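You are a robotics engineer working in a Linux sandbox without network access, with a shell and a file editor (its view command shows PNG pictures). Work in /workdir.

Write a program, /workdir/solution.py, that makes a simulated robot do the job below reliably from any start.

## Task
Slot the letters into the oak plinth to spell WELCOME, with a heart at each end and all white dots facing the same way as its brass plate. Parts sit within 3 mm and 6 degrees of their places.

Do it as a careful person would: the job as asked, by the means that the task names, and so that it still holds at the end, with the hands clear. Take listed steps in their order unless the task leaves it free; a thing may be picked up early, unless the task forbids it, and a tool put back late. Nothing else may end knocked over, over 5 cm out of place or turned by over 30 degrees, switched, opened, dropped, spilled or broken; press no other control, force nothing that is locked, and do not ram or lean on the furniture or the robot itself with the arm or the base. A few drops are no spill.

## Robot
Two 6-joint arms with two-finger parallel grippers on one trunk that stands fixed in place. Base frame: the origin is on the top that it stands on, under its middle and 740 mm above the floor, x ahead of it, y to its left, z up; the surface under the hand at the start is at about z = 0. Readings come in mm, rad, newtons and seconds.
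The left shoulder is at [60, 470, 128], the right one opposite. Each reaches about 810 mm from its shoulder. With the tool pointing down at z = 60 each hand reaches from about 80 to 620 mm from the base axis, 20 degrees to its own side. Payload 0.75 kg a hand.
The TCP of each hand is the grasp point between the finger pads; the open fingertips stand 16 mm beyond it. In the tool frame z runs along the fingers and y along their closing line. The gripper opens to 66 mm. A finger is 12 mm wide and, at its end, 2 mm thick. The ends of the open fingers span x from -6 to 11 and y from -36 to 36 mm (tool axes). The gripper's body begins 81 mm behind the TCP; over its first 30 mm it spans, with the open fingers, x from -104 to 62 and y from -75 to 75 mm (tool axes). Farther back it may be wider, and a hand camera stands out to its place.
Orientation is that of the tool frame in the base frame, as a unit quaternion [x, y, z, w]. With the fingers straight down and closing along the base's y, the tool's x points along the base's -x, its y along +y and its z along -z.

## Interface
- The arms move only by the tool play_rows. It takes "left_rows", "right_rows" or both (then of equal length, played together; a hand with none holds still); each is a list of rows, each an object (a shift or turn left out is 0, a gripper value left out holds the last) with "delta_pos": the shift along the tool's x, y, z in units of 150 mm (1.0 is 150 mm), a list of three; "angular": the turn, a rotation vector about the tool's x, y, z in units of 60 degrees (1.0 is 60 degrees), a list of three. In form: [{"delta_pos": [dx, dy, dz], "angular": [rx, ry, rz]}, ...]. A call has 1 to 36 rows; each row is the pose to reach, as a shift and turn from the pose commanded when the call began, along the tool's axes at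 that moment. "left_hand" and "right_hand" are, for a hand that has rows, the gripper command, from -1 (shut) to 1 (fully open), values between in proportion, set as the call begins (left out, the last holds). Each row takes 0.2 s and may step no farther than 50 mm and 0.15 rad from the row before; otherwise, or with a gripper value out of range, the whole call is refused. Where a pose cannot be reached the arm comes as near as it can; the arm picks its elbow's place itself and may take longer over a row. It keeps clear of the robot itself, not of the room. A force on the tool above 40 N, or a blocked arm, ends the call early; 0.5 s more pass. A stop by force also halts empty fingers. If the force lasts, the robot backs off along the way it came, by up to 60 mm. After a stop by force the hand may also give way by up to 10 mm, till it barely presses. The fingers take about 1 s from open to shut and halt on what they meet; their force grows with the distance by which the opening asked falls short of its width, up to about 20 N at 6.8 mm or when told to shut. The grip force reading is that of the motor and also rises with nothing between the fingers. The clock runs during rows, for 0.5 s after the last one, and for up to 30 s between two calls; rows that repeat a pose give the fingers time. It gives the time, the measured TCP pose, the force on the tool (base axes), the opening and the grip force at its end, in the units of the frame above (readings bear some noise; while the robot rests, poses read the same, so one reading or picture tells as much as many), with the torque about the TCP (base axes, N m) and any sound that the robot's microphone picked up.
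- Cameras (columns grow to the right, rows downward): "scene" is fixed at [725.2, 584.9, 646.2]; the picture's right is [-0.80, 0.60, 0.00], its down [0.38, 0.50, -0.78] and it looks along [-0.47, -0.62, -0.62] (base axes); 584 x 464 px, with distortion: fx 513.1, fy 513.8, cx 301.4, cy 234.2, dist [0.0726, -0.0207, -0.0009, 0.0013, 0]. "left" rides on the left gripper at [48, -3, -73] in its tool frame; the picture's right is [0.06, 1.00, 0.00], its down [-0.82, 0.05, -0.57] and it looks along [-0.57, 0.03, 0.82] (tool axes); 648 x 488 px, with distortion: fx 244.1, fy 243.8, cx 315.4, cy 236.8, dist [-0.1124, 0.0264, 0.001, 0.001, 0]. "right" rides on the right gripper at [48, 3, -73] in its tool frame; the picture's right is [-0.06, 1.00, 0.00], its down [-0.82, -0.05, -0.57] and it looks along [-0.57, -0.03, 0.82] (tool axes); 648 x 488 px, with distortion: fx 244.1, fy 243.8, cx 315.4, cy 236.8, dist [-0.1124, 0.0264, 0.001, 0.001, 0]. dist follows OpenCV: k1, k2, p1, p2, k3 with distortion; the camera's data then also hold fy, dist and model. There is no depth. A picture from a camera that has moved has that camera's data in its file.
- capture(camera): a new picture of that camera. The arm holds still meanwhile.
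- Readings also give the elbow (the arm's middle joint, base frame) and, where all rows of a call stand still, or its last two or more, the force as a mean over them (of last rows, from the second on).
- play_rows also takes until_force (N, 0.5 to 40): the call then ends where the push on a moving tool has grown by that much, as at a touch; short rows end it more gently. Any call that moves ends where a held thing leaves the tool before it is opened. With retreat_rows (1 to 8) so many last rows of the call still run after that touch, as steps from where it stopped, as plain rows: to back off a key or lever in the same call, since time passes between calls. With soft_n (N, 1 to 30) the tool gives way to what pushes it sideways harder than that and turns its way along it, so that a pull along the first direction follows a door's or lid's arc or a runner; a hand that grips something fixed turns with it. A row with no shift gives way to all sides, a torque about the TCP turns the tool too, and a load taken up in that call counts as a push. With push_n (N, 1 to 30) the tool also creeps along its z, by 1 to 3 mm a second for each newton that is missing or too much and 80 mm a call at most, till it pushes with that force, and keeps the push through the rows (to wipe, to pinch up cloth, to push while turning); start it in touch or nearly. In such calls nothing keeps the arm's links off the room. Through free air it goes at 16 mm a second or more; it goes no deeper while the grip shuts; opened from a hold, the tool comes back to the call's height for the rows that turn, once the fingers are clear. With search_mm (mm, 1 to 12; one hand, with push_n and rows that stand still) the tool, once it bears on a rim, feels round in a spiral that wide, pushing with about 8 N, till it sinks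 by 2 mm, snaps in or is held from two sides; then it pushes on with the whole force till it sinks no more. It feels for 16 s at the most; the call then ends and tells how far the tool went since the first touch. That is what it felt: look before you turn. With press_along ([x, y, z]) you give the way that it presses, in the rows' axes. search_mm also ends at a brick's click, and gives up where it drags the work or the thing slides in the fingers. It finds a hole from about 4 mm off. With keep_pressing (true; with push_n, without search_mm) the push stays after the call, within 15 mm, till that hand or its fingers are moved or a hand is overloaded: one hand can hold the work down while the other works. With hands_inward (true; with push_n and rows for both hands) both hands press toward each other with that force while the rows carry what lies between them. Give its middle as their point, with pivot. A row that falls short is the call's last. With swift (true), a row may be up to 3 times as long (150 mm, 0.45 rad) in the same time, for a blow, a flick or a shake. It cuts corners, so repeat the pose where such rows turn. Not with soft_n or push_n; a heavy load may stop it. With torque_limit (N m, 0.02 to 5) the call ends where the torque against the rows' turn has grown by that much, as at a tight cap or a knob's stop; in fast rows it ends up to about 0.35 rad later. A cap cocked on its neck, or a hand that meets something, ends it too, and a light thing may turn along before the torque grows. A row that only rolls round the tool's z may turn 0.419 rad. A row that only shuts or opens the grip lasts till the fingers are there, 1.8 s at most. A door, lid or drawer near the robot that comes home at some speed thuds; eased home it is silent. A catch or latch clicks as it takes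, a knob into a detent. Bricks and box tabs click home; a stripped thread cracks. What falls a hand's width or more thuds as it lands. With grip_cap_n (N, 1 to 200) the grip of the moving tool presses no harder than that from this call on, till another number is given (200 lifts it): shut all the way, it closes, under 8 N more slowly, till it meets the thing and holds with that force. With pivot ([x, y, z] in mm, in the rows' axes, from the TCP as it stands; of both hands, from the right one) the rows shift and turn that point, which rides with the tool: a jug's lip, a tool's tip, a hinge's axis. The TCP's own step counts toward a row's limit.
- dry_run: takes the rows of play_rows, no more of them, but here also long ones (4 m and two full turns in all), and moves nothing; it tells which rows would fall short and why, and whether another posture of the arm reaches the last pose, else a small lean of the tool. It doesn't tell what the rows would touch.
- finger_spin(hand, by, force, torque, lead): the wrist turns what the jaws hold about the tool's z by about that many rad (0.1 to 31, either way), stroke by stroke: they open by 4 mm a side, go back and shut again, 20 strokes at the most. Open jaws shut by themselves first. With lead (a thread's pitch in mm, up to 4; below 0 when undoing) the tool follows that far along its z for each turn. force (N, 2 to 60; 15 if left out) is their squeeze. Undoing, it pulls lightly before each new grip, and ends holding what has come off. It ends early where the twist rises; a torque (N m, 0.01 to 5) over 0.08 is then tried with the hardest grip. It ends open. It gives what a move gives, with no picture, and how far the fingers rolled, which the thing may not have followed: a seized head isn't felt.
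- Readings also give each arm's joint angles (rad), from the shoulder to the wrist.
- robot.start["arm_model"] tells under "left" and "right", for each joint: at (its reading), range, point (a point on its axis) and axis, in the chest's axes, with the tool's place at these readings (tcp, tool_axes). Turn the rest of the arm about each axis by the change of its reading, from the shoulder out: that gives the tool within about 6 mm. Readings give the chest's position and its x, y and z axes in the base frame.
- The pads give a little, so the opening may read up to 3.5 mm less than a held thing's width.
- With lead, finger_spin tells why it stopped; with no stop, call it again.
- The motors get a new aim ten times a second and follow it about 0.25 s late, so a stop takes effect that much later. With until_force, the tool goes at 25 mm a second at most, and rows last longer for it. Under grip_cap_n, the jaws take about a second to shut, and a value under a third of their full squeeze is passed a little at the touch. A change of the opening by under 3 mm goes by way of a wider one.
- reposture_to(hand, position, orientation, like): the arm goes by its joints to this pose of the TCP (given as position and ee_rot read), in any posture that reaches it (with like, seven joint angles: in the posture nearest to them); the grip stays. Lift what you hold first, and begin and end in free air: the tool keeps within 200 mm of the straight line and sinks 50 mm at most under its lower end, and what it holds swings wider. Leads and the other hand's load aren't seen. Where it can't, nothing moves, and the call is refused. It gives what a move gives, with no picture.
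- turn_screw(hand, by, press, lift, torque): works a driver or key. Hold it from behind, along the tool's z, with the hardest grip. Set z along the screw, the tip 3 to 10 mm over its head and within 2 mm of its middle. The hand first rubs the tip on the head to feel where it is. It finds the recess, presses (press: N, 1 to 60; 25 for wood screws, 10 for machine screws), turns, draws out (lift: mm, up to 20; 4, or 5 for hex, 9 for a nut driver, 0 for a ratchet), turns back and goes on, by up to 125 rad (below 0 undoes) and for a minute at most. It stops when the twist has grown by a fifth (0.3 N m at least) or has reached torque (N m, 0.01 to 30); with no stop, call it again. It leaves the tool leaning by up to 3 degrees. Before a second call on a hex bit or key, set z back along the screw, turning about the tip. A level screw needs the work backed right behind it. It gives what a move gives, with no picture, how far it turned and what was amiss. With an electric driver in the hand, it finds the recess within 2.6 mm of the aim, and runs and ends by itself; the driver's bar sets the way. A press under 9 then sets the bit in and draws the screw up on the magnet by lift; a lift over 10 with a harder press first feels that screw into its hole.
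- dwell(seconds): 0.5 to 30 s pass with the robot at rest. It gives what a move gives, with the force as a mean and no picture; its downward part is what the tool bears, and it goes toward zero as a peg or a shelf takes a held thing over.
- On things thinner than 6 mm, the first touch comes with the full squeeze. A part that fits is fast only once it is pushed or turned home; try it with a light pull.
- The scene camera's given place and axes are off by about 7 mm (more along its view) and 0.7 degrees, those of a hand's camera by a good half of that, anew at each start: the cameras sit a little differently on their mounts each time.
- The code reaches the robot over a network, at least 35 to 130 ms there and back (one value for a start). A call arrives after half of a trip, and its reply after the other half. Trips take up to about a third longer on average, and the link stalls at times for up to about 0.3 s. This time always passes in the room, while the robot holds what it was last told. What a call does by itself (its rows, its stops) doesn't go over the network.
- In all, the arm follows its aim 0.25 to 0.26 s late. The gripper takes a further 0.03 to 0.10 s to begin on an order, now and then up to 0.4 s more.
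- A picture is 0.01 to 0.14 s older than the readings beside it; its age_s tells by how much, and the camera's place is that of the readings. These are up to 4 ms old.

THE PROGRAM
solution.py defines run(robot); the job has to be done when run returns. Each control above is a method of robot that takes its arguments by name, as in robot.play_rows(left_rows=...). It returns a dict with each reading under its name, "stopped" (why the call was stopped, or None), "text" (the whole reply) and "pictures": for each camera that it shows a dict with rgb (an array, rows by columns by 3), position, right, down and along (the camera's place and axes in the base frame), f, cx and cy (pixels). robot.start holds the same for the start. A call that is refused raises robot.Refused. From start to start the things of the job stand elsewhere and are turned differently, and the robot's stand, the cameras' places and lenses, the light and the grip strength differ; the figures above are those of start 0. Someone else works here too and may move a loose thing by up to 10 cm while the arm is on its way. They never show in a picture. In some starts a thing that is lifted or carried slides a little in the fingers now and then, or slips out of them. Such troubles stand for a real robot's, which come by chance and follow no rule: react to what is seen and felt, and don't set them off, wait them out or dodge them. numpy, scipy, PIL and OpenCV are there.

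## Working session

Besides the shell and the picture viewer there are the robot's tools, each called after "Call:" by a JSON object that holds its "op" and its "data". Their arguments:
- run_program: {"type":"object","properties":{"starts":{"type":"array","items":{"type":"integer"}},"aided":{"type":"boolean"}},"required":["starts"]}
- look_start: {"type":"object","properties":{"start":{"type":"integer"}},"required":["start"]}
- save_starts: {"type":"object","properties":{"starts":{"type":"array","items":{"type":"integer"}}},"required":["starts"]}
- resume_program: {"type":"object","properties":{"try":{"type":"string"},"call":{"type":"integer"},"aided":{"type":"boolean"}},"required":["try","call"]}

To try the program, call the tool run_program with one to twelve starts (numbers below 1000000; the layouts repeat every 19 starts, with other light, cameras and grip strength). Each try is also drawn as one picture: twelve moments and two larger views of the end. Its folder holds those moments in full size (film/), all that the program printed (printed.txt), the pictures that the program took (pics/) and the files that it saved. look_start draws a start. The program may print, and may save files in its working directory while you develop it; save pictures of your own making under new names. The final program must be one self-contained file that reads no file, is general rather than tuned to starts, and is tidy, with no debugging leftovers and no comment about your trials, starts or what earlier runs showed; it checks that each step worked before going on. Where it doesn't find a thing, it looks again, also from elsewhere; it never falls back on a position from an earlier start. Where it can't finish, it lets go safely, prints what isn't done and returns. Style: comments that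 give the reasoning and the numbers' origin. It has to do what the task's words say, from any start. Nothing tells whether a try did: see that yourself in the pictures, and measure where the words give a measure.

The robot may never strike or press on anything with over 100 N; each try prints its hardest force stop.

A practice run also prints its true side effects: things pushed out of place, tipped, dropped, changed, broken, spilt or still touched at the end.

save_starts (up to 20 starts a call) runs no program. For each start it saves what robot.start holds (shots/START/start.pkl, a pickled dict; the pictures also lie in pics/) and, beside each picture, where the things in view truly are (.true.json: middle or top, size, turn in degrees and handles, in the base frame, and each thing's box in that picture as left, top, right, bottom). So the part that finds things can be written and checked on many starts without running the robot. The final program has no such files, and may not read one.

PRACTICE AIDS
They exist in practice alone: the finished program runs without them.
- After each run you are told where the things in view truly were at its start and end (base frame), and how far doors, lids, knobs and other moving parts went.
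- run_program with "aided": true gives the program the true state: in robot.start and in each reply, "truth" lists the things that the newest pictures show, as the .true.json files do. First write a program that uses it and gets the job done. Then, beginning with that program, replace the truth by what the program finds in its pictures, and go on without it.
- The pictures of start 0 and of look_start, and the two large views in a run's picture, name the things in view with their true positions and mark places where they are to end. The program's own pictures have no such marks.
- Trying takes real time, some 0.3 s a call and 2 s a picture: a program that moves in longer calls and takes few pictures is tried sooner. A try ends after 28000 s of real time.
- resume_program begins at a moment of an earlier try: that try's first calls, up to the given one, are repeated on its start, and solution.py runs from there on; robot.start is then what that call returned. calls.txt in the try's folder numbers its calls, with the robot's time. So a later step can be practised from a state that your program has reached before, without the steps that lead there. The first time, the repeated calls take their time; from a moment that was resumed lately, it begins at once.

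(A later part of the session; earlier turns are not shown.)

```bash
cd /workdir; cat src/65_parts.py src/70_room.py src/72_grasps.py src/74_held.py
```

```text
# ---------------------------------------------------------------------------
# Finding the parts
# ---------------------------------------------------------------------------

class Part:
    """A letter or heart at a pose."""

    def __init__(self, shape, at):
        self.shape, self.pose = shape, at
        # How surely the dots are on the face that the pose has in front; a lopsided letter shows it by its form.
        self.sure = 0.0 if shape.name in SYMMETRIC else np.inf

    def middle(self):
        return apply(self.pose, self.shape.middle)

    def box(self):
        return self.pose @ pose(at=self.shape.middle), self.shape.half

    def hides(self, eye, points):
        """Which points (base frame) it hides from an eye."""
        to_part = inverse(self.pose)
        start, ends = apply(to_part, eye), apply(to_part, points)
        return self.shape.cast(ends, unit(start - ends)) > 0

    def look_for_dots(self, view, bars, others):
        """Weighs what a view shows of the dots, and turns the pose round if they are on its back."""
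        eye = view.pose[:3, 3]
        side = np.sign(apply(inverse(self.pose), eye)[1])
        points = apply(self.pose, Shape.lift(self.shape.face_points, [side * HALF_THICK]))
        # A dot is 4 mm wide, and must cover some pixels in both directions.
        slant = side * unit(eye - points[0]) @ self.pose[:3, 1]
        width = 4 * slant * view.focal[0] / np.linalg.norm(eye - points[0])
        seen = in_sight(view, bars, points)
        if width < 1.3 or slant < 0.3 or seen.mean() < 0.5:
            return
        for part in others:
            seen &= ~part.hides(eye, points)
        colours = view.colours(view.project(points[seen]))
        if seen.mean() < 0.5 or is_paint(self.shape.colour, colours).mean() < 0.6:
            return
        # The paint's weakest colour is as strong as the rest on a dot.  Shadows leave that ratio alone.
        weak, strong = colours.T[[0, 1] if self.shape.colour == "green" else [1, 0]]
        white = (weak + 3) / (strong + 3)
        spots = (np.percentile(white, 94) - np.median(white)) / (1.001 - min(np.median(white), 1))
        # A plain face gives under 0.15, a dotted one over 0.33.
        self.sure -= side * np.clip((spots - 0.24) / 0.12, -1, 1) * min(width / 3, 1) ** 2 * seen.mean()
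        if self.sure < 0:
            self.pose, self.sure = self.pose @ pose(rot_z(np.pi)), -self.sure


def plate_evidence(view, bars, plinth, parts):
    """Above 0 if a view says that the plate is on the plinth's -y side, below 0 if on its other side."""
    eye = apply(inverse(plinth.pose), view.pose[:3, 3])
    side = np.sign(eye[1])
    eye[1] -= side * plinth.size[1] / 2
    # Pixels to a mm of the side's height.
    fineness = view.focal[0] / np.linalg.norm(eye) * side * eye[1] / np.hypot(eye[1], eye[2])
    steps = []
    # The plate is 100 x 16 mm, in the middle of the side.  Both its ends must show the same step in colour.
    for end in (-1, 1):
        means = []
        for xs in (np.arange(22, 46, 2.0), np.arange(55, 80, 2.0)):
            points = apply(plinth.pose, np.array([(end * x, side * (plinth.size[1] / 2 + 1), z)
                                                  for x in xs for z in (11, 14, 17)]))
            seen = in_sight(view, bars, points)
            for part in parts:
                seen &= ~part.hides(view.pose[:3, 3], points)
            if seen.mean() < 0.5 or fineness < 0.12:
                return 0.0
            means.append(np.log(np.median(view.colours(view.project(points[seen])), 0) + 10))
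        steps.append(means[1] - means[0])
    contrast = np.sqrt(max(steps[0] @ steps[1], 0))
    return -side * np.clip((contrast - 0.14) / 0.08, -1, 1) * min(fineness / 0.5, 1) ** 2


def nearest_views(views, bars, at, count):
    """The views that show a place (a small cloud of points) best, from ways that differ."""
    middle = at.mean(0)
    ways = unit(np.array([view.pose[:3, 3] for view in views]) - middle)
    worth = np.array([in_sight(view, bars, at).mean() * view.focal[0] / np.linalg.norm(view.pose[:3, 3] - middle)
                      for view in views])
    chosen = []
    while len(chosen) < count and worth.max() > 0.12:
        chosen.append(int(np.argmax(worth)))
        worth *= 1 - 0.6 * np.maximum(ways @ ways[chosen[-1]], 0) ** 8
        worth[chosen[-1]] = 0
    return [views[k] for k in chosen]


def carve(views, bars, points, kinds):
    """For each kind of paint, the share of the views that show it at each point; 0 where they can't tell its depth."""
    hits, ways = np.zeros((len(kinds), len(points)), np.float32), np.zeros((len(kinds), len(points), 3), np.float32)
    misses = np.zeros(len(points), np.float32)
    alive = np.arange(len(points))
    for view in views:
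        some = alive[in_sight(view, bars, points[alive])]
        local = view.local(points[some])
        kind = view.kind_at(view.lens(local))
        weight = np.minimum(view.focal[0] / np.linalg.norm(local, axis=1), 1)
        misses[some] += weight * (kind <= WOODEN)
        for k, wanted in enumerate(kinds):
            hit = kind == wanted
            hits[k, some[hit]] += weight[hit]
            ways[k, some[hit]] += weight[hit, None] * unit(local[hit]) @ view.pose[:3, :3].T
        alive = alive[misses[alive] < 1.5 + hits[:, alive].max(0)]
    # Rays that run within 12 degrees of one another leave the depth open.
    crossed = np.linalg.norm(ways, axis=-1) < 0.98 * hits
    return crossed * hits / (hits + misses + 0.2)


def likeness(shape, at, views, bars):
    """The area (mm2) of paint and wood that the views show where this pose has them, less twice the area
    where they show the table; and the share of its paint that they confirm."""
    score, confirmed, paint = 0.0, 0.0, 1e-6
    corners = apply(at, shape.hull_points)
    for view in views:
        outline = view.project(corners)
        depth = np.linalg.norm(view.local(corners.mean(0)))
        low, high = np.maximum(outline.min(0), 0), np.minimum(outline.max(0), view.size - 1)
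        stride = max(1.5 * view.focal[0] / depth, 1.0)
        pixels = np.stack(np.meshgrid(*[np.arange(a, b, stride) for a, b in zip(low, high)]), -1).reshape(-1, 2)
        if len(pixels) < 10:
            continue
        relative = inverse(at) @ view.pose
        rays = view.rays(pixels)
        label, reach = shape.cast(relative[:3, 3], rays @ relative[:3, :3].T, depth=True)
        met = label > 0
        label, pixels = label[met], pixels[met]
        seen = in_sight(view, bars, apply(view.pose, rays[met] * reach[met, None]))
        label, kind = label[seen], view.kind_at(pixels[seen])
        area = (stride * depth / view.focal[0]) ** 2 * min(view.focal[0] / depth, 1)
        right = np.sum((label == PAINT) & (kind == PAINTED[shape.colour]))
        wrong = np.sum((label == PAINT) & (kind <= WOODEN))
        score += area * (right - 2 * wrong + np.sum((label == WOOD) * np.select([kind == WOODEN, kind == 0], [1, -1], -0.5)))
        confirmed, paint = confirmed + area * right, paint + area * (right + wrong)
    return score / max(len(views), 1), confirmed / paint


def guesses(shapes, poses_of, solid, corner, cell, shifts, count):
    """The best poses of the shapes by how much of their paint lies in a carved volume.

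    poses_of(shape) lists poses about the volume's middle; each is tried at all shifts (in cells).
    """
    strides = np.array(solid.strides) // solid.itemsize
    middle = corner + cell * (np.array(solid.shape) // 2) * [1, 1, 0]
    found = []
    for shape in shapes:
        poses = poses_of(shape)
        points = np.einsum("pij,nj->pni", poses[:, :3, :3], shape.paint_points) + poses[:, None, :3, 3]
        cells = np.round((points + middle - corner) / cell).astype(int) @ strides
        scores = np.array([solid.take(cells + shift @ strides, mode="clip").sum(1) for shift in shifts])
        best, kept = scores.max(0), []
        for k in np.argsort(-best):
            at = shifted(poses[k], middle + cell * shifts[scores[:, k].argmax()])
            twins = [at, at @ pose(rot_z(np.pi))][:1 + (shape.name in SYMMETRIC)]
            if all(gap(twin, earlier)[1] > 35 * DEG for twin in twins for earlier in kept):
                kept.append(at)
                found.append((best[k] * 0.97 ** len(kept), shape, at))
                if len(kept) == count:
                    break
    return [guess[1:] for guess in sorted(found, key=lambda guess: -guess[0])[:count]]


def resting_poses(shape):
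    poses = np.array([pose(rot_z(yaw)) @ rest for rest in shape.rests for yaw in np.arange(0, 360, 15) * DEG])
    poses[:, :2, 3] -= (poses[:, :3, :3] @ shape.paint_points.mean(0) + poses[:, :3, 3])[:, :2]
    return poses


def tumbled_poses(shape):
    """Poses turned every way, for a part that leans on something."""
    poses = np.array([pose(rot) for rot in Rotation.random(1500, np.random.default_rng(0)).as_matrix()])
    poses[:, :2, 3] = -(poses[:, :3, :3] @ shape.paint_points.mean(0))[:, :2]
    poses[:, 2, 3] = -(poses[:, 2, :3] @ shape.hull_points.T).min(1)
    return poses


def identify(views, bars, known, shapes, seed):
    """The part that best explains the paint round a seed, or None."""
    cell = 4.0
    corner = np.r_[seed[:2] - 22 * cell, 0.0]
    points = corner + cell * np.moveaxis(np.indices((45, 45, 34)), 0, -1)
    views = nearest_views(views, bars, seed + 25 * np.r_[np.eye(3), -np.eye(3)], 8)
    share = carve(views, bars, points.reshape(-1, 3), [PAINTED[shapes[0].colour]]).reshape(points.shape[:3])
    for part in known:
        share[part.shape.clearance(apply(inverse(part.pose), points)) < 1] = 0
    solid = (4 * share - 2.6).clip(-1.2, 1).astype(np.float32)
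    shifts = np.array([(x, y, z) for x in range(-5, 6) for y in range(-5, 6) for z in (0, 2, 4) if x * x + y * y < 30])
    best = (0.0, 0.0, None)
    for poses_of, shifts, count in ((resting_poses, shifts, 10), (tumbled_poses, shifts[(shifts % 2 == 0).all(1)], 14)):
        for shape, at in guesses(shapes, poses_of, solid, corner, cell, shifts, count):
            at, rim = fit_part(shape, at, views[:5], bars, ANY_WAY, (8, 5, 3))
            score, confirmed = likeness(shape, at, views, bars)
            if confirmed > 0.8 and rim > 0.35 and score > best[0]:
                best = (score, confirmed, Part(shape, at))
        if best[1] > 0.92:
            break
    if best[2]:
        best[2].pose = fit_part(best[2].shape, best[2].pose, views, bars, ANY_WAY, (3, 2, 2))[0]
    return best[2]


def find_parts(views, bars, known):
    """The parts, other than the known ones, that the views show."""
    cell = 8.0
    points = np.array([-40, -664, 4]) + cell * np.moveaxis(np.indices((102, 167, 12)), 0, -1)
    found = []
    for colour, share in zip(PAINTED, carve(views, bars, points.reshape(-1, 3), list(PAINTED.values()))):
        spots = points.reshape(-1, 3)[share > 0.7]
        while True:
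            parts = known + found
            for part in parts:
                spots = spots[part.shape.clearance(apply(inverse(part.pose), spots)) > 7]
            names = [name for name in SHAPES if SHAPES[name].colour == colour
                     and (WORD + (SPARE,)).count(name) > sum(part.shape.name == name for part in parts)]
            near = np.linalg.norm(spots[:, None] - spots, axis=-1) < 30
            # The smallest part fills 30 cells.
            if not names or not len(spots) or near.sum(1).max() < 10:
                break
            cluster = near[near.sum(1).argmax()]
            part = identify(views, bars, parts, [SHAPES[name] for name in names], spots[cluster].mean(0))
            if part:
                found.append(part)
            else:
                spots = spots[~cluster]
    return found


# ---------------------------------------------------------------------------
# What the arms must keep clear of
# ---------------------------------------------------------------------------

# The table ends about 700 mm to either side, and a wall may stand right there.
SIDE_LIMIT = 665.0
FRONT_LIMIT = 780.0
TRUNK_RADIUS = 48.0
# An arm's base: the plate's radius and height, then the column's.
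PLATE, COLUMN = (118.0, 9.0), (72.0, 190.0)
LINK_RADIUS = 36.0
PARK = np.array([0.0, -0.2, 1.45, 0.0, 1.75, 0.0])


def box_distance(local, half):
    beyond = np.abs(local) - half
    return np.linalg.norm(np.maximum(beyond, 0), axis=-1) + np.minimum(beyond.max(-1), 0)


def fixed_clearance(points):
    """How far points are from the table, the room's sides, the trunk and the arms' bases."""
    x, y, z = np.moveaxis(points, -1, 0)
    from_waist = np.hypot(x - SHOULDER["left"][0], np.abs(y) - SHOULDER["left"][1])
    return np.minimum.reduce([z, SIDE_LIMIT - np.abs(y), FRONT_LIMIT - x, np.hypot(x, y) - TRUNK_RADIUS]
                             + [np.maximum(from_waist - radius, z - top) for radius, top in (PLATE, COLUMN)])


class Obstacles:
    """The fixed things, and the boxes of some bars and parts."""

    def __init__(self, things):
        boxes = [thing.box() for thing in things]
        self.poses = np.array([at for at, _ in boxes]).reshape(-1, 4, 4)
        self.halves = np.array([half for _, half in boxes]).reshape(-1, 3)

    def box_clearance(self, points, enough=40.0):
        """How far each point is from the nearest box, up to enough."""
        middle = points.mean(0)
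        reach = np.linalg.norm(points - middle, axis=1).max() + enough
        out = np.full(len(points), enough)
        offsets = np.einsum("ni,nij->nj", middle - self.poses[:, :3, 3], self.poses[:, :3, :3])
        near = box_distance(offsets, self.halves) < reach
        for at, half in zip(self.poses[near], self.halves[near]):
            out = np.minimum(out, box_distance((points - at[:3, 3]) @ at[:3, :3], half))
        return out

    def clearance(self, points):
        return np.minimum(self.box_clearance(points), fixed_clearance(points)).min()

    def arm_clearance(self, hand, q, tool):
        """The room round the gripper's body and the links, also from the arm's own upper arm."""
        joints = chain(hand, q)[1]
        shoulder, elbow, wrist = joints[1:4]
        kink = shoulder + rot_z(MIRROR[hand] * q[0]) @ rot_y(q[1]) @ (UPPER_ARM * UP)
        body = apply(tool, BODY_POINTS)
        upper = unit(kink - shoulder)
        along = ((body - shoulder) @ upper).clip(0, UPPER_ARM[2])
        own = np.linalg.norm(body - shoulder - along[:, None] * upper, axis=1).min()
        links = np.r_[np.linspace(wrist, elbow, 4), [kink]]
        spare = np.minimum(self.box_clearance(links, 80.0), fixed_clearance(links)).min()
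        return min(self.clearance(body), min(own, spare) - LINK_RADIUS)


# ---------------------------------------------------------------------------
# Ways to hold a part
# ---------------------------------------------------------------------------

# The fingers touch with their last 12 mm; this is the middle of that patch in the tool's frame.
PAD = np.array([2.5, 0.0, 9.0])
PAD_POINTS = np.array([(x, 0, z) for x in (-4, -2, 0, 2, 4) for z in (-5, -2.5, 0, 2.5, 5)])
# The open fingers stand this far off a part on each side: as a rule, and where things are crowded.
WIDE_GAP, NARROW_GAP = 8.0, 4.5
# Where a part has two parallel narrow sides, besides its collar: x, z and the width there.
SIDES = {"E": [(0, 73.5, 37.2)], "L": [(-12.9, 45, 11.4), (-12.9, 65, 11.4)], "O": [(0, 49, 45)],
         "M": [(0, 35, 48), (0, 55, 48)], "heart": [(0, 48, 49)]}


class Grasp:
    """The tool's pose in a part's frame, and the part's width between the fingers."""

    def __init__(self, tool, width, cost=0.0):
        self.tool, self.width, self.cost = tool, width, cost
        self.by_faces = abs(tool[1, 1]) > 0.7

    def opening(self, finger_gap):
        return min(self.width + 2 * finger_gap, FULL_OPENING)

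    def moved_to(self, tool):
        return Grasp(tool, self.width, self.cost)

    def as_closed(self, tool):
        """The grasp that results if the fingers shut at this pose: they centre the part and turn it square to them."""
        closing = self.tool[:3, 1]
        pad = apply(tool, PAD)
        pad -= closing * ((pad - apply(self.tool, PAD)) @ closing)
        return self.moved_to(pad_pose(closing, unit(tool[:3, 2] - closing * (tool[:3, 2] @ closing)), pad))


def pad_pose(closing, along, at):
    rot = np.array([np.cross(closing, along), closing, along]).T
    return pose(rot, at - rot @ PAD)


def face_grasps(shape):
    """Grasps on the two faces from all round the outline, at the best spot in each of nine zones."""
    spots = Shape.lift(shape.grid(2.0, PAINT), [0])
    # Any lower, the fingertips would meet the plinth.
    spots = spots[spots[:, 2] > 26]
    zones = 3 * np.digitize(spots[:, 2], (40, 60)) + np.digitize(spots[:, 0], (-12, 12))
    for angle in np.arange(0, 360, 15) * DEG:
        along = np.array([np.sin(angle), 0, -np.cos(angle)])
        patches = spots[:, None] + PAD_POINTS @ pad_pose([0, 1, 0], along, PAD)[:3, :3].T
        bare, slid = ((shape.lookup(shape.labels, (patches + UP * slide)[..., ::2]) == 0).mean(1) for slide in (0, 6))
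        # The pads should keep their hold if the part slides down a little.  Near the tenon and over it,
        # a push on the tenon has least leverage.
        costs = 5 * bare + 2 * slid + 0.4 * (spots[:, 0] / 17) ** 2 + spots[:, 2] / 80
        for zone in np.unique(zones[bare < 0.3]):
            best = np.argmin(np.where((zones == zone) & (bare < 0.3), costs, np.inf))
            for flip in (1, -1):
                yield Grasp(pad_pose([0, flip, 0], along, spots[best]), 2 * HALF_THICK, costs[best])


def side_grasps(shape):
    """Grasps on the narrow sides, which alone can take a part that lies on its face."""
    for x, z, width in SIDES.get(shape.name, []) + [(0, 17.3, 48)]:
        for angle in np.arange(-90, 91, 7.5) * DEG:
            along = np.array([0, np.sin(angle), -np.cos(angle)])
            # Off the middle by 4 mm, the fingertips stay clear of a table under the far face.
            at = np.array([x, -4 * np.clip(angle / (30 * DEG), -1, 1), z])
            for flip in (1, -1):
                yield Grasp(pad_pose([flip, 0, 0], along, at), width, 2.5 if z < COLLAR_TOP else 1.5)


def fits(shape, grasp):
    """Whether the open fingers and the gripper's body are clear of the part itself."""
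    return (shape.clearance(apply(grasp.tool, finger_points(grasp.opening(WIDE_GAP)))).min() > 4
            and shape.clearance(apply(grasp.tool, BODY_POINTS)).min() > 10)


GRASPS = {name: [grasp for grasp in (*face_grasps(shape), *side_grasps(shape)) if fits(shape, grasp)]
          for name, shape in SHAPES.items()}


# ---------------------------------------------------------------------------
# Measuring how a part sits in the fingers
# ---------------------------------------------------------------------------

# In the tool's axes: between the fingers a part can slide and swing, but hardly more.
IN_HAND = spread_of(2.5, 0.5, 2.5, 1.0, 4.0, 1.5)


def fit_held(shape, grasp, views, bars):
    """The grasp that the views show, the first being the hand's own, and the share of the rim that they show."""
    tool = views[0].pose @ inverse(views[0].eye)
    at = tool @ inverse(grasp.tool)
    spread = adjoint(shifted(tool @ pose(at=PAD), -apply(at, shape.middle))) @ IN_HAND
    at, share = fit_part(shape, at, views, bars, spread, (10, 6, 4, 3, 3, 2))
    return grasp.moved_to(inverse(at) @ tool), share


def edge_scores(shape, at, shifts, view, slopes):
    """For each shift of a held part: the number of its edge points that lie on steps in a view, less those that don't."""
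    _, rim, points, _, normals = visible_edges(shape, at, view, [])
    pixels = view.lens(points + (shifts @ view.pose[:3, :3])[:, None])
    slope = sample(slopes, pixels)
    across = slope[..., :3] * normals[:, :1] + slope[..., 3:] * normals[:, 1:]
    # A plain edge changes the colour by 6 or more a pixel.  A rim against another letter changes only the shade.
    strength = np.maximum(rim * -(across @ TINT[shape.colour]) / 6,
                          np.minimum(np.linalg.norm(across, axis=-1) / 6, 1 - 0.3 * rim))
    return ((2 * strength.clip(0, 1) - 1) * view.inside(pixels)).sum(1)


def seek_held(shape, grasp, views):
    """Like fit_held, for a part that may have slid and swung far."""
    tool = views[0].pose @ inverse(views[0].eye)
    pad = tool @ pose(at=PAD)
    slopes = [np.dstack(np.gradient(cv2.GaussianBlur(view.rgb.astype(np.float32), (0, 0), 1.2), axis=(1, 0)))
              for view in views]

    def scores(at, shifts):
        return sum(edge_scores(shape, at, shifts, *pair) for pair in zip(views, slopes))

    steps = np.arange(-30, 31, 1.5)
    slides = np.array([(x, 0, z) for x in steps for z in steps if np.hypot(x, z) <= 30]) @ pad[:3, :3].T
    found = []
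    for swing in np.arange(-100, 101, 4) * DEG:
        at = pad @ pose(rot_y(swing)) @ inverse(grasp.tool @ pose(at=PAD))
        # The pads are still on the part.
        shifts = slides[shape.clearance(apply(inverse(at), pad[:3, 3] - slides)) < 6]
        worth = scores(at, shifts)
        found.append((worth.max(), inverse(shifted(at, shifts[worth.argmax()])) @ tool))
    fits = [fit_held(shape, grasp.moved_to(guess), views, []) for _, guess in sorted(found, key=lambda f: -f[0])[:6]]
    return max(fits, key=lambda fit: scores(tool @ inverse(fit[0].tool), np.zeros((1, 3)))[0])
```

```bash
cd /workdir; cat src/75_paths.py src/80_plan.py src/84_mover.py
```

```text
# ---------------------------------------------------------------------------
# Paths.  The hand comes to every place from straight above, and crosses the
# table only at a height where nothing stands.
# ---------------------------------------------------------------------------

# The tallest thing is a letter in the plinth, at 95 mm.
CRUISE = 122.0
# The first stretch above a place must be exactly upright, to clear a socket.
STRAIGHT = 30.0
# The least room left round the fingers, and how much more the gripper's body gets, as it is known less well.
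MARGIN, BODY_DOUBT = 3.0, 4.0


class Paths:
    """Paths for one hand among obstacles.  A load is given as points in the tool's frame."""

    def __init__(self, cal, hand, things, opening, load=np.zeros((0, 3))):
        self.cal, self.hand = cal, hand
        self.obstacles = Obstacles(things)
        self.fingers, self.load = finger_points(opening), load

    def room(self, q):
        """The clearance of fingers and arm."""
        tool = self.cal.tool(self.hand, q)
        return min(self.obstacles.clearance(apply(tool, self.fingers)),
                   self.obstacles.arm_clearance(self.hand, q, tool) - BODY_DOUBT)

    def load_room(self, q):
        points = apply(self.cal.tool(self.hand, q), self.load)
        return self.obstacles.clearance(points) if len(points) else np.inf

    def lowest(self, q):
        return apply(self.cal.tool(self.hand, q), np.r_[self.fingers, BODY_POINTS, self.load])[:, 2].min()

    def ascent(self, q, height=CRUISE):
        """From q straight up to that height, and the length of the straight part.

        Where the arm is too short for that, it goes on by its shoulder alone.
        """
        rises = np.arange(0, height - self.lowest(q) + 10, 10.0)
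        tools = np.array([shifted(self.cal.tool(self.hand, q), UP * rise) for rise in rises[1:]]).reshape(-1, 4, 4)
        upward = self.cal.joints(self.hand, tools)
        path = [q] + list(upward[np.cumsum(strain(upward)) < np.inf])
        straight = 10.0 * (len(path) - 1) if len(path) < len(rises) else np.inf
        while self.lowest(path[-1]) < height and len(path) < len(rises) + 4:
            path.append(path[-1] - [0, 0.02, 0, 0, 0, 0])
        return path, straight

    def shaft_room(self, q, loaded, upright=STRAIGHT):
        """The least clearance on the way up from q; the load counts once it is out of its socket."""
        path, straight = self.ascent(q)
        if straight < upright:
            return -np.inf
        return min([self.room(q) for q in path[::2]] + [self.load_room(q) for q in path[2::2] if loaded])

    def route(self, start, goal):
        """Three paths: up, across and down."""
        for height, by in ((CRUISE, []), (CRUISE + 50, []), (CRUISE, [PARK]), (CRUISE + 110, [])):
            up, down = self.ascent(start, height)[0], self.ascent(goal, height)[0][::-1]
            across = subdivide(self.hand, [up[-1]] + by + [down[0]], 25.0)
            rooms = [min(self.room(q), self.load_room(q), self.lowest(q) - CRUISE + 25) for q in across]
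            # Close to the trunk or to its own base the arm may stay as close as it is at the ends.
            if min(rooms) > min(12, rooms[0] - 2, rooms[-1] - 2):
                return up[1:], by + down[:1], down[1:]
        raise Setback("there is no clear way for the " + self.hand + " arm")


# ---------------------------------------------------------------------------
# Planning how a part gets to its socket.  An option is (cost, hand, grasp).
# ---------------------------------------------------------------------------

Step = namedtuple("Step", "cost hand grasp opening to seats socket", defaults=[None])


def leaning(tools):
    """The cost of the tool's lean, 1 at 35 degrees; infinite where the gripper would touch the table."""
    lean = np.arccos(np.clip(-tools[..., 2, 2], -1, 1))
    heights = tools[..., 2, :3] @ OUTPOSTS.T + tools[..., 2, 3:]
    clear = np.all(heights > MARGIN + np.array([0, 0, BODY_DOUBT, BODY_DOUBT]), -1) & (lean < 80 * DEG)
    return np.where(clear, (lean / (35 * DEG)) ** 2, np.inf)


class Planner:
    """Finds the next step for a part.

    The step goes to the seat if one grasp serves at both ends.  Otherwise the part is stood on
    the table, where the other hand or another grasp can take it on.  If even that can't be
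    done, it is laid down where it can be stood up from.
    """

    # What a further step is worth in the costs of grasps.
    DETOUR = 4.0

    def __init__(self, cal, others, part, finger_gap, failures):
        self.cal, self.others, self.part, self.shape = cal, others, part, part.shape
        self.finger_gap = finger_gap
        # After a failure, chance is added to the costs, so that the next try differs.
        self.chance, self.rng = min(failures, 3), np.random.default_rng(failures)

    def next_step(self, seat, held=None, regrasp=False):
        """held: the hand and the grasp, if the part is in a hand already; regrasp: that grasp shall not seat it."""
        grasps, upright = GRASPS[self.shape.name], self.shape.rests[0]
        source = None if held else self.part.pose
        picks = [(0.0, *held)] if held else self.options(source, grasps)
        steps = [None if regrasp else self.direct(picks, source, seat)]
        if not steps[0] or steps[0].cost > 2 * self.DETOUR:
            seatings = self.options(seat, [grasp for grasp in grasps if grasp.by_faces])
            steps.append(self.relay(picks, source, upright, seatings, seat))
        if not any(steps):
            standings = [(grasp.cost / 2 + leaning(grasp.tool), hand, grasp) for grasp in grasps for hand in HANDS]
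            steps = [self.relay(picks, source, rest, standings, None) for rest in self.shape.rests]
        return min(filter(None, steps), key=lambda step: step.cost, default=None)

    def last_resort(self, hand, grasp):
        """A step that lets a held part down on a free spot just as it hangs under the upright tool."""
        hanging = pose(rot_y(np.pi)) @ inverse(grasp.tool)
        points = apply(hanging, self.shape.hull_points)
        hanging = shifted(hanging, -np.r_[points.mean(0)[:2], min(points[:, 2].min(), -FINGER[0, 0] - 2 * MARGIN)])
        return self.relay([(0.0, hand, grasp)], None, hanging, [(0.0, hand, grasp)], None)

    def step(self, cost, hand, grasp, to, seats):
        return Step(cost, hand, grasp, grasp.opening(self.finger_gap), to, seats)

    def reach(self, hand, grasp, poses):
        """The cost, obstacles aside, of a grasp at a pose of the part or at each of an array of poses."""
        tools = poses @ grasp.tool
        return grasp.cost / 2 + leaning(tools) + sum(strain(self.cal.joints(hand, pose(at=UP * rise) @ tools)) / 2
                                                     for rise in (0, STRAIGHT))

    def tightness(self, hand, grasp, at, whole=True, loaded=False):
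        """The cost of the narrowest clearance on the whole way down to a grasp, or only at its end."""
        load = apply(inverse(grasp.tool), self.shape.edge_at[::3])
        paths = Paths(self.cal, hand, self.others, grasp.opening(self.finger_gap), load)
        q = self.cal.joints(hand, at @ grasp.tool)
        room = paths.room(q)
        if whole and room > MARGIN:
            room = paths.shaft_room(q, loaded)
        return (max(10 - room, 0) / 5) ** 2 if room > MARGIN else np.inf

    def options(self, at, grasps):
        found = []
        for grasp in grasps:
            for hand in HANDS if leaning(at @ grasp.tool) < np.inf else ():
                cost = self.reach(hand, grasp, at) + self.chance * self.rng.random()
                if cost < np.inf:
                    found.append((cost + self.tightness(hand, grasp, at, whole=False), hand, grasp))
        return [option for option in found if option[0] < np.inf]

    def direct(self, picks, source, seat):
        best = None
        bounds = [(cost + self.reach(hand, grasp, seat), hand, grasp) for cost, hand, grasp in picks if grasp.by_faces]
        for cost, hand, grasp in sorted(bounds, key=lambda option: option[0]):
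            if cost < (best.cost if best else np.inf):
                cost += self.tightness(hand, grasp, seat, loaded=True)
            if cost < (best.cost if best else np.inf) and (source is None or self.tightness(hand, grasp, source) < np.inf):
                best = self.step(cost, hand, grasp, seat, True)
        return best

    def shortlist(self, options, rest, end, loaded):
        """Of the options that serve on a rest and at their other end, the cheapest for each lean and height."""
        kept = {}
        for cost, hand, grasp in sorted(options, key=lambda option: option[0]):
            kind = (hand, apply(grasp.tool, PAD)[2] // 20, *np.round(grasp.tool[:3, :3].ravel(), 2))
            if kind not in kept and cost + leaning(rest @ grasp.tool) < np.inf:
                if end is None or self.tightness(hand, grasp, end, loaded=loaded) < np.inf:
                    kept[kind] = (cost, hand, grasp)
        return list(kept.values())

    def free_poses(self, rest):
        """Poses on the table with room round them, and their costs."""
        spots = np.array([(x, y, 0.0) for x in range(140, 561, 30) for y in range(-510, 511, 30)])
        room = np.minimum(Obstacles(self.others).box_clearance(spots, 90.0), fixed_clearance(spots + 150 * UP) - 50)
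        room -= np.linalg.norm(apply(rest, self.shape.hull_points)[:, :2], axis=1).max()
        yaws = np.arange(0, 360, 15) * DEG
        poses = np.array([pose(rot_z(yaw), spot) for spot in spots[room > 8] for yaw in yaws]).reshape(-1, 4, 4)
        # The middle of the table is seen best, and what topples there stays within reach.
        costs = (np.maximum(45 - room, 0) / 25) ** 2 + (np.linalg.norm(spots - [280, 0, 0], axis=1) / 450) ** 2
        return poses @ rest, np.repeat(costs[room > 8], len(yaws))

    def relay(self, picks, source, rest, onward, seat):
        """A step to a pose on the table from which one of the onward options can take the part."""
        picks = self.shortlist(picks, rest, source, False)
        onward = self.shortlist(onward, rest, seat, True) if picks else []
        poses, crowding = self.free_poses(rest)
        if not (onward and len(poses)):
            return None
        puts, takes = (np.transpose([cost + self.reach(hand, grasp, poses) for cost, hand, grasp in options])
                       for options in (picks, onward))
        bounds = self.DETOUR + crowding + puts.min(1) + takes.min(1)
        best = None
        for k in np.argsort(bounds)[:300]:
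            if bounds[k] >= (best.cost - 0.5 if best else np.inf):
                break
            cost, (_, hand, grasp) = self.cheapest(picks, puts[k], poses[k])
            if cost < np.inf:
                cost += self.DETOUR + crowding[k] + self.cheapest(onward, takes[k], poses[k])[0]
            if cost < (best.cost if best else np.inf):
                best = self.step(cost, hand, grasp, poses[k], False)
        return best

    def cheapest(self, options, bounds, at):
        """Of the few options that look cheapest at a pose, the one that is so among the obstacles, and its cost."""
        least, best = np.inf, options[0]
        for k in np.argsort(bounds)[:8]:
            cost = bounds[k] + self.tightness(*options[k][1:], at) if bounds[k] < least - 0.3 else np.inf
            if cost < least:
                least, best = cost, options[k]
        return least, best


# ---------------------------------------------------------------------------
# The robot at work: moving, looking, and handling the parts
# ---------------------------------------------------------------------------

# look: what fit_held made of the grasp when that was last known, to compare later pictures with.
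Hold = namedtuple("Hold", "hand part grasp look", defaults=[None])


class Mover:
    """Moves one arm at a time among the known things; the other one waits at its own side."""

    def __init__(self, robot):
        self.robot = robot
        self.arms = {hand: Arm(robot, hand) for hand in HANDS}
        self.cal = Calibration(robot.start)
        self.parts = []
        self.hold = None
        self.working = None

    def things(self, but=None):
        return self.cal.bars + [part for part in self.parts if part is not but]

    def tool(self, hand):
        return self.cal.tool(hand, self.arms[hand].q)

    def paths(self, hand, but=None):
        opening = self.arms[hand].opening
        if self.hold and self.hold.hand == hand:
            load = apply(inverse(self.hold.grasp.tool), self.hold.part.shape.edge_at[::3])
            return Paths(self.cal, hand, self.things(self.hold.part), opening, load)
        return Paths(self.cal, hand, self.things(but), opening)

    def travel(self, hand, goal):
        if self.working not in (None, hand):
            self.park(self.working)
        self.working = hand
        # A call for each leg keeps the lagging arm from cutting the corners.
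        for leg in self.paths(hand).route(self.arms[hand].q, goal):
            if leg:
                self.arms[hand].follow(leg)

    def park(self, hand):
        self.travel(hand, PARK)
        self.working = None

    def open(self, hand, opening):
        if abs(self.arms[hand].opening - opening) > 1.5:
            self.arms[hand].fingers(opening)

    def glide(self, hand, goal, step, learn=True):
        """Takes the tool along a straight line, by step (mm) a row."""
        start = self.tool(hand)
        shares = np.linspace(0, 1, int(gap(start, goal)[0] / 8) + 2)[1:]
        path = self.cal.joints(hand, np.array([between(start, goal, share) for share in shares]))
        if np.isnan(path).any():
            raise Setback("the place is out of reach")
        self.arms[hand].follow(path, step, learn)

    def shaft(self, hand, tool, but=None, short=0.0):
        """The way down from the cruising height towards a tool pose, ending so many mm short of it."""
        paths = self.paths(hand, but)
        q, end = self.cal.joints(hand, np.array([tool, shifted(tool, UP * short)]))
        # The plan has left some room to spare, as no grasp comes out just as planned.
        if not strain(q) < np.inf or np.isnan(end).any() or paths.shaft_room(q, True, STRAIGHT - 20) < MARGIN / 3:
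            raise Setback("the way down is not clear")
        return paths.ascent(end)[0][::-1]

    def settle(self, hand, goal, point):
        """Corrects the arm until a point of the tool's frame is where the goal has it."""
        # A move ends within about 1.5 mm; more corrections don't better that.
        for tolerance in (1.5, 2.0, 2.5, 5.0):
            if np.linalg.norm(apply(goal, point) - apply(self.tool(hand), point)) < tolerance:
                return
            self.glide(hand, goal, 6.0)
        raise Setback("something is in the hand's way")

    def rise(self, hand, step=45.0):
        path = self.paths(hand).ascent(self.arms[hand].q)[0]
        if len(path) > 1:
            self.arms[hand].follow(path[1:], step)
```

```bash
cd /workdir; cat src/86_scout.py src/88_handler.py src/90_job.py
```

```text
# Tool poses (x, y, z, yaw, tilt in degrees) from which the right hand's camera covers its half of the
# table from several sides, with the arm inside the table's edges.  The left hand mirrors them.
SURVEY = [(400, -250, 220, 90, 0), (180, -370, 180, 75, -15), (310, -490, 160, 105, 0), (480, -500, 200, 105, 0),
          (450, -220, 200, 135, -45), (250, 10, 220, 75, -30), (160, -270, 200, 15, 15), (400, -180, 200, 0, 0),
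          (380, -410, 200, -90, 0), (390, -380, 160, 0, -45)]


def aimed_tool(yaw, tilt, at=(0, 0, 0)):
    return pose(rot_z(yaw * DEG) @ rot_y(np.pi + tilt * DEG), at)


def listed_tool(hand, x, y, z, yaw, tilt):
    """A pose that is listed for the right hand, for either hand."""
    return aimed_tool(MIRROR[hand] * yaw, tilt, (x, MIRROR[hand] * y, z))


class Scout(Mover):
    """Finds the things and keeps track of them."""

    def __init__(self, robot):
        super().__init__(robot)
        self.bars = make_bars()
        self.plinth = self.bars[0]
        self.surveys = 0

    def picture(self, camera):
        picture = self.robot.capture(camera=camera)["pictures"][camera]
        if camera == "scene":
            view = View(camera, picture)
        else:
            view = View(camera, picture, self.arms[camera].q)
            view.mask_fingers(self.cal.eye(camera), self.arms[camera].opening)
        self.cal.place(view)
        return view

    def look(self, hand):
        """A hand's picture, brought into line with the bars."""
        view = self.picture(hand)
        if self.hold:
            self.hold.part.pose = self.tool(self.hold.hand) @ inverse(self.hold.grasp.tool)
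        view.mask_parts(self.parts)
        self.cal.absorb(view)
        return view

    def survey(self):
        """Looks over the whole table, and finds the calibration, the bars and the parts from that."""
        # Each further survey looks from a little elsewhere.
        shift, turn = [(0, 0), (30, 12), (15, -12)][self.surveys % 3]
        self.surveys += 1
        for hand in HANDS:
            self.park(hand)
            self.open(hand, FULL_OPENING)
        views = [self.picture("scene")]
        for hand, (x, y, z, yaw, tilt) in itertools.product(HANDS, SURVEY):
            q = backward(hand, listed_tool(hand, x, y, z + shift, yaw + turn, tilt))
            if not turn or strain(q) < np.inf and Paths(self.cal, hand, [], FULL_OPENING).room(q) > 10:
                self.travel(hand, q)
                views.append(self.picture(hand))
        self.calibrate(views)
        self.update_parts(views[1:])
        self.find_plate(views)

    def calibrate(self, views):
        # The scene camera is the better known one at first; the hands' views are hung on what it shows.
        self.place_bars(views[:1], 25.0)
        tied = [view for view in views if self.cal.absorb(view, view is views[0])]
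        self.place_bars(tied or views, 5.0)
        if len(self.cal.bars) < len(self.bars):
            raise Setback("the plinth and the two holders were not all found")
        for view in views[1:]:
            view.mask_fingers(self.cal.eye(view.camera), view.opening)
        self.cal.reopen()
        self.cal.commit(self.cal.fit(views, (6, 4, 3, 2)))

    def place_bars(self, views, doubt):
        for bar, spot in zip(self.bars, find_bars(self.bars, views)):
            if spot is not None:
                self.cal.put_bar(bar, spot, doubt)

    def update_parts(self, views):
        """Drops the parts that the views show to be gone, and adds those that are new in them."""
        self.parts = [part for part in self.parts if not any(self.gone(part, view) for view in views)]
        found = find_parts(views, self.cal.bars, self.parts)
        self.parts += found
        for part in found:
            for view in views:
                self.weigh_dots(part, view)

    def weigh_dots(self, part, view):
        part.look_for_dots(view, self.cal.bars, [other for other in self.parts if other is not part])

    def viewpoint(self, target, azimuth, elevation, distance, swings):
        """The hand and joints that come nearest to seeing a target from that way and distance, or None."""
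        turns = np.array([aimed_tool(yaw, tilt) for yaw in range(0, 360, 20) for tilt in (0, -20, 20, -40, 40, -55)])
        found = []
        for hand, swing, rise, farther in itertools.product(HANDS, swings, (0, -10, 12, 24), (1, 1.25)):
            way = rot_z(azimuth + swing * DEG) @ rot_y(-elevation - rise * DEG)[:, 0]
            tools = pose(at=target + farther * distance * way) @ turns @ pose(at=-self.cal.eye(hand)[:3, 3])
            x, y, z = (-way @ tools[:, :3, :3]).T
            ahead, aside = np.arctan2(-x, z) / DEG, np.abs(np.arcsin(y)) / DEG
            # The picture is clear up to 24 degrees towards the fingers, and farther on between them.
            shown = (ahead > 0) & (ahead < np.where(aside < 6, 42, 24)) & (aside < 32)
            high = (tools[:, 2, :3] @ OUTPOSTS.T + tools[:, 2, 3:]).min(1) > CRUISE - 5
            joints = self.cal.joints(hand, tools)
            costs = (strain(joints) + (swing / 20) ** 2 + (rise / 12) ** 2 + 4 * (farther - 1) + (aside / 30) ** 2
                     + np.abs(joints - self.arms[hand].q).max(1) / 4 + (hand != self.working) / 2)
            found += [(costs[k], hand, joints[k]) for k in np.flatnonzero(shown & high & (costs < np.inf))]
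        for _, hand, q in sorted(found, key=lambda option: option[0])[:200]:
            if Paths(self.cal, hand, self.things(), FULL_OPENING).room(q) > 15:
                return hand, q
        return None

    def look_at(self, target, azimuth, elevation=45 * DEG, distance=235.0, swings=(0, -20, 20, -40, 40)):
        """A list with the view from about there; empty if no hand gets near it."""
        found = self.viewpoint(target, azimuth, elevation, distance, swings)
        if not found:
            return []
        hand, q = found
        self.travel(hand, q)
        self.open(hand, FULL_OPENING)
        return [self.look(hand)]

    def find_plate(self, views):
        """Turns the plinth's frame so that the plate is on its -y side."""
        plinth = self.plinth
        evidence = sum(plate_evidence(view, self.cal.bars, plinth, self.parts) for view in views)
        for way in (-90, 90, -60, 120, -120, 60):
            if abs(evidence) > 1.5:
                break
            for view in self.look_at(plinth.pose[:3, 3] + 15 * UP, heading(plinth.pose) + way * DEG, 42 * DEG, 280.0):
                evidence += plate_evidence(view, self.cal.bars, plinth, self.parts)
        if evidence < 0:
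            self.cal.put_bar(plinth, np.r_[plinth.pose[:2, 3], heading(plinth.pose) + np.pi], 0.0)

    def find_dots(self, part):
        """Looks at a symmetric part's faces until it is plain which of them has the dots."""
        normal = part.pose[:3, 1] * (1 if part.pose[2, 1] > 0 else -1)
        for turn, elevation in ((0, 42), (180, 42), (25, 55), (205, 55)):
            if part.sure > 0.6:
                break
            elevation = max(elevation * DEG, min(np.arcsin(min(normal[2], 1)), 70 * DEG))
            for view in self.look_at(part.middle(), np.arctan2(normal[1], normal[0]) + turn * DEG, elevation):
                self.weigh_dots(part, view)

    def well_seen(self, part, view):
        return (np.linalg.norm(part.middle() - view.pose[:3, 3]) < 400
                and in_sight(view, self.cal.bars, apply(part.pose, part.shape.paint_points)).mean() > 0.7)

    def gone(self, part, view):
        """Whether a view shows the table where a part's paint should be."""
        points = apply(part.pose, part.shape.paint_points)
        points = points[in_sight(view, self.cal.bars, points)]
        return self.well_seen(part, view) and np.mean(view.kind_at(view.project(points)) > WOODEN) < 0.5

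    def search(self, spot):
        """Looks round a spot from four sides, and brings the list of parts there up to date."""
        spot = np.r_[spot[:2], 20.0]
        self.update_parts([view for way in (0, 90, 180, 270) for view in self.look_at(spot, way * DEG, 58 * DEG, 270.0)])


# The tenon waits this high over its socket, or over the table, for the last picture.
HOVER = 8.0
# Where the right hand shows a part, and where it looks at one that the left shows (as in SURVEY): the
# camera is then 270 mm from the part's face, and the grippers are 70 mm apart.
SHOW, WATCH = (300, -80, 200, 0, 0), (300, -78, 272, 90, -50)


class Handler(Scout):
    """Picks the parts up and puts them down."""

    def __init__(self, robot):
        super().__init__(robot)
        # Spots where a part was last known to be, and has to be sought.
        self.leads = []

    def lose(self, part, why):
        self.parts.remove(part)
        self.leads.append(part.middle())
        raise Setback(f"the {part.shape.name} {why}")

    def check_parts(self, view):
        for part in self.parts:
            if self.gone(part, view):
                self.lose(part, "is no longer where it was")

    def locate(self, part, view):
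        """Fits a part anew to a close view."""
        at, share = fit_part(part.shape, part.pose, [view], self.cal.bars, AT_REST, (8, 5, 3, 2))
        if share < 0.5:
            self.lose(part, "doesn't look as expected")
        part.pose = at

    def pick(self, part, step):
        hand, grasp, arm = step.hand, step.grasp, self.arms[step.hand]
        self.open(hand, step.opening)
        self.travel(hand, self.shaft(hand, part.pose @ grasp.tool, part)[0])
        view = self.look(hand)
        self.check_parts(view)
        self.locate(part, view)
        goal = part.pose @ grasp.tool
        arm.follow(self.shaft(hand, goal, part), 20.0)
        self.settle(hand, goal, PAD)
        arm.fingers(0.0)
        if not self.has_width(hand, grasp):
            arm.fingers(step.opening)
            self.lose(part, "is not between the fingers")
        self.hold = Hold(hand, part, grasp.as_closed(inverse(part.pose) @ self.tool(hand)))
        self.note_hold(self.look(hand))
        self.glide(hand, shifted(self.tool(hand), UP * STRAIGHT), 8.0)

    def has_width(self, hand, grasp):
        # The pads give by up to 3.5 mm.
        return -5 < self.arms[hand].opening - grasp.width < 2.5

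    def note_hold(self, view):
        self.hold = self.hold._replace(look=fit_held(self.hold.part.shape, self.hold.grasp, [view], self.cal.bars))

    def check_hold(self):
        """Follows a small slide of the part in the fingers; a large one is a setback.

        The hand's own camera sees the part edge on, which tells a change better than the pose itself.
        """
        hand, part, grasp, (before, share_before) = self.hold
        view = self.look(hand)
        now, share = fit_held(part.shape, grasp, [view], self.cal.bars)
        change = now.tool @ inverse(before.tool)
        ends = np.array([(0, 0, 0), apply(grasp.tool, PAD)])
        slide = np.linalg.norm(apply(change, ends) - ends, axis=1).max()
        if not self.has_width(hand, grasp) or slide > 8 or share < 0.6 * share_before:
            raise Setback(f"the {part.shape.name} has slid in the fingers")
        if slide > 1.8:
            self.hold = Hold(hand, part, grasp.moved_to(change @ grasp.tool))
            self.note_hold(view)

    def measure_hold(self):
        """Shows the held part to the other hand's camera, and finds the grasp from both hands' pictures."""
        hand, part, grasp, _ = self.hold
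        viewer = other(hand)
        self.travel(hand, self.cal.joints(hand, listed_tool(hand, *SHOW)))
        self.open(viewer, FULL_OPENING)
        self.arms[viewer].follow([self.cal.joints(viewer, listed_tool(viewer, *WATCH))])
        views = [self.look(hand), self.look(viewer)]
        self.arms[viewer].follow([PARK])
        self.hold = Hold(hand, part, seek_held(part.shape, grasp, views)[0])
        self.note_hold(views[0])

    def put(self, step):
        hand, part = self.hold[:2]
        arm = self.arms[hand]

        def place():
            # Each picture betters the plinth's pose.
            return self.plinth.seat(step.socket) if step.seats else step.to

        def above(height):
            return shifted(place(), UP * height) @ self.hold.grasp.tool

        def height():
            return (self.tool(hand) @ inverse(self.hold.grasp.tool))[2, 3] - place()[2, 3]

        rim = SOCKET_DEPTH if step.seats else 0.0
        self.travel(hand, self.shaft(hand, above(0), short=rim + HOVER)[0])
        self.check_hold()
        arm.follow(self.shaft(hand, above(0), short=rim + HOVER), 20.0)
        self.check_hold()
        self.glide(hand, above(rim + 3), 4.0)
        if step.seats:
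            self.settle(hand, above(rim + 3), inverse(self.hold.grasp.tool)[:3, 3])
            # Should the tenon catch on the rim, the soft arm presses with about 1 N for each mm that it is held back.
            self.glide(hand, above(rim - 9), 4.0, learn=False)
            if height() > rim - 5:
                arm.feel_for_hole()
        for _ in range(2):
            if height() > 1.0:
                self.glide(hand, shifted(self.tool(hand), -UP * min(height() + 1, 10)), 4.0, learn=False)
        self.check_hold()
        if height() > SOCKET_DEPTH / 2:
            raise Setback(f"the {part.shape.name} doesn't go down")
        part.pose, self.hold = place(), None
        arm.fingers(step.opening)
        self.rise(hand, 20.0)
        self.locate(part, self.look(hand))


class Job(Handler):
    """Decides what to do next, until the word stands."""

    MOST_TURNS, MOST_SURVEYS = 90, 5

    def __init__(self, robot):
        super().__init__(robot)
        # The step under way, and how often it has been tried with the present grasp.
        self.step, self.tries = None, 0
        self.failures = Counter()

    def seated(self, k):
        return next((part for part in self.parts if part.shape.name == WORD[k]
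                     and np.all(np.array(gap(part.pose, self.plinth.seat(k))) < (3, 6 * DEG))), None)

    def missing(self):
        return (Counter(WORD + (SPARE,)) - Counter(part.shape.name for part in self.parts)).total()

    def tasks(self):
        """The open sockets, the hardest to reach first, each with the part that is to go there."""
        done = [self.seated(k) for k in range(len(WORD))]
        pairs = []
        for name in sorted(set(WORD)):
            sockets = [k for k in range(len(WORD)) if WORD[k] == name and not done[k]]
            loose = [part for part in self.parts if part.shape.name == name and part not in done]
            pairs += min((list(zip(sockets, order)) for order in itertools.permutations(loose)),
                         key=lambda match: sum(gap(self.plinth.seat(k), part.pose)[0] ** 2 for k, part in match))
        return sorted(pairs, key=lambda pair: -min(np.linalg.norm(self.plinth.seat(pair[0])[:3, 3] - shoulder)
                                                   for shoulder in SHOULDER.values()))

    def plan(self, k, part):
        held = self.hold and (self.hold.hand, self.hold.grasp)
        for finger_gap in (WIDE_GAP, NARROW_GAP):
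            planner = Planner(self.cal, self.things(part), part, finger_gap, self.failures[k])
            step = planner.next_step(self.plinth.seat(k), held, regrasp=bool(held) and self.tries >= 3)
            if step and not (held and self.tries >= 5):
                return step._replace(socket=k)
        step = held and planner.last_resort(*held)
        return step and step._replace(socket=k)

    def move_a_part(self):
        """Takes one part a step on; False if none can be taken."""
        tasks = self.tasks()
        while tasks:
            k, part = tasks.pop(0)
            self.find_dots(part)
            self.step, self.tries = self.plan(k, part), 0
            if self.step:
                self.pick(part, self.step)
                self.put(self.step)
                return True
            # Its neighbours may be in the way, so they come first.
            tasks.sort(key=lambda task: np.linalg.norm(task[1].middle() - part.middle()))
        return False

    def recover(self):
        """Gets the arm clear after a setback, and puts down what it still holds."""
        hand = self.working
        if hand:
            self.rise(hand, 20.0)
            self.arms[hand].sync()
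        if self.hold and not self.has_width(hand, self.hold.grasp):
            part, part.pose = self.hold.part, self.tool(hand) @ inverse(self.hold.grasp.tool)
            self.open(hand, FULL_OPENING)
            self.hold = None
            self.lose(part, "has slipped out")
        if self.hold:
            self.tries += 1
            self.measure_hold()
            self.step = self.plan(self.step.socket, self.hold.part) or self.step
            self.put(self.step)

    def inspect(self):
        """Looks the finished word over from the side; False if a part then turns out not to be seated."""
        unseen = [self.seated(k) for k in (1, 4, 7, 0, 2, 3, 5, 6, 8)]
        while unseen:
            target = unseen[0]
            views = (self.look_at(target.middle(), heading(self.plinth.pose) - np.pi / 2, swings=(0, -20, 20))
                     or self.look_at(target.middle(), heading(self.plinth.pose) + np.pi / 2, swings=(0, -20, 20)))
            for view, part in itertools.product(views, list(unseen)):
                if self.well_seen(part, view):
                    self.locate(part, view)
                    self.weigh_dots(part, view)
                    unseen.remove(part)
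            unseen = [part for part in unseen if part is not target]
        return not self.open_sockets()

    def advance(self):
        """Does the next thing; False when there is nothing more that can be done."""
        if self.leads:
            self.search(self.leads.pop())
        elif self.missing() > self.given_up and self.surveys < self.MOST_SURVEYS:
            self.survey()
            self.given_up = self.missing() if self.surveys > 1 else 0
        elif self.move_a_part():
            pass
        elif not self.open_sockets():
            return not self.inspect()
        elif self.surveys < self.MOST_SURVEYS:
            self.survey()
        else:
            return False
        return True

    def open_sockets(self):
        return [k for k in range(len(WORD)) if not self.seated(k)]

    def work(self):
        for arm in self.arms.values():
            arm.sync()
        self.given_up, upset = 0, False
        for _ in range(self.MOST_TURNS):
            try:
                if upset:
                    self.recover()
                    upset = False
                elif not self.advance():
                    break
            except Setback as setback:
                upset = True
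                if self.step:
                    self.failures[self.step.socket] += 1
        self.park(self.working)
        print("Not seated:", [WORD[k] for k in self.open_sockets()])


def run(robot):
    Job(robot).work()
```

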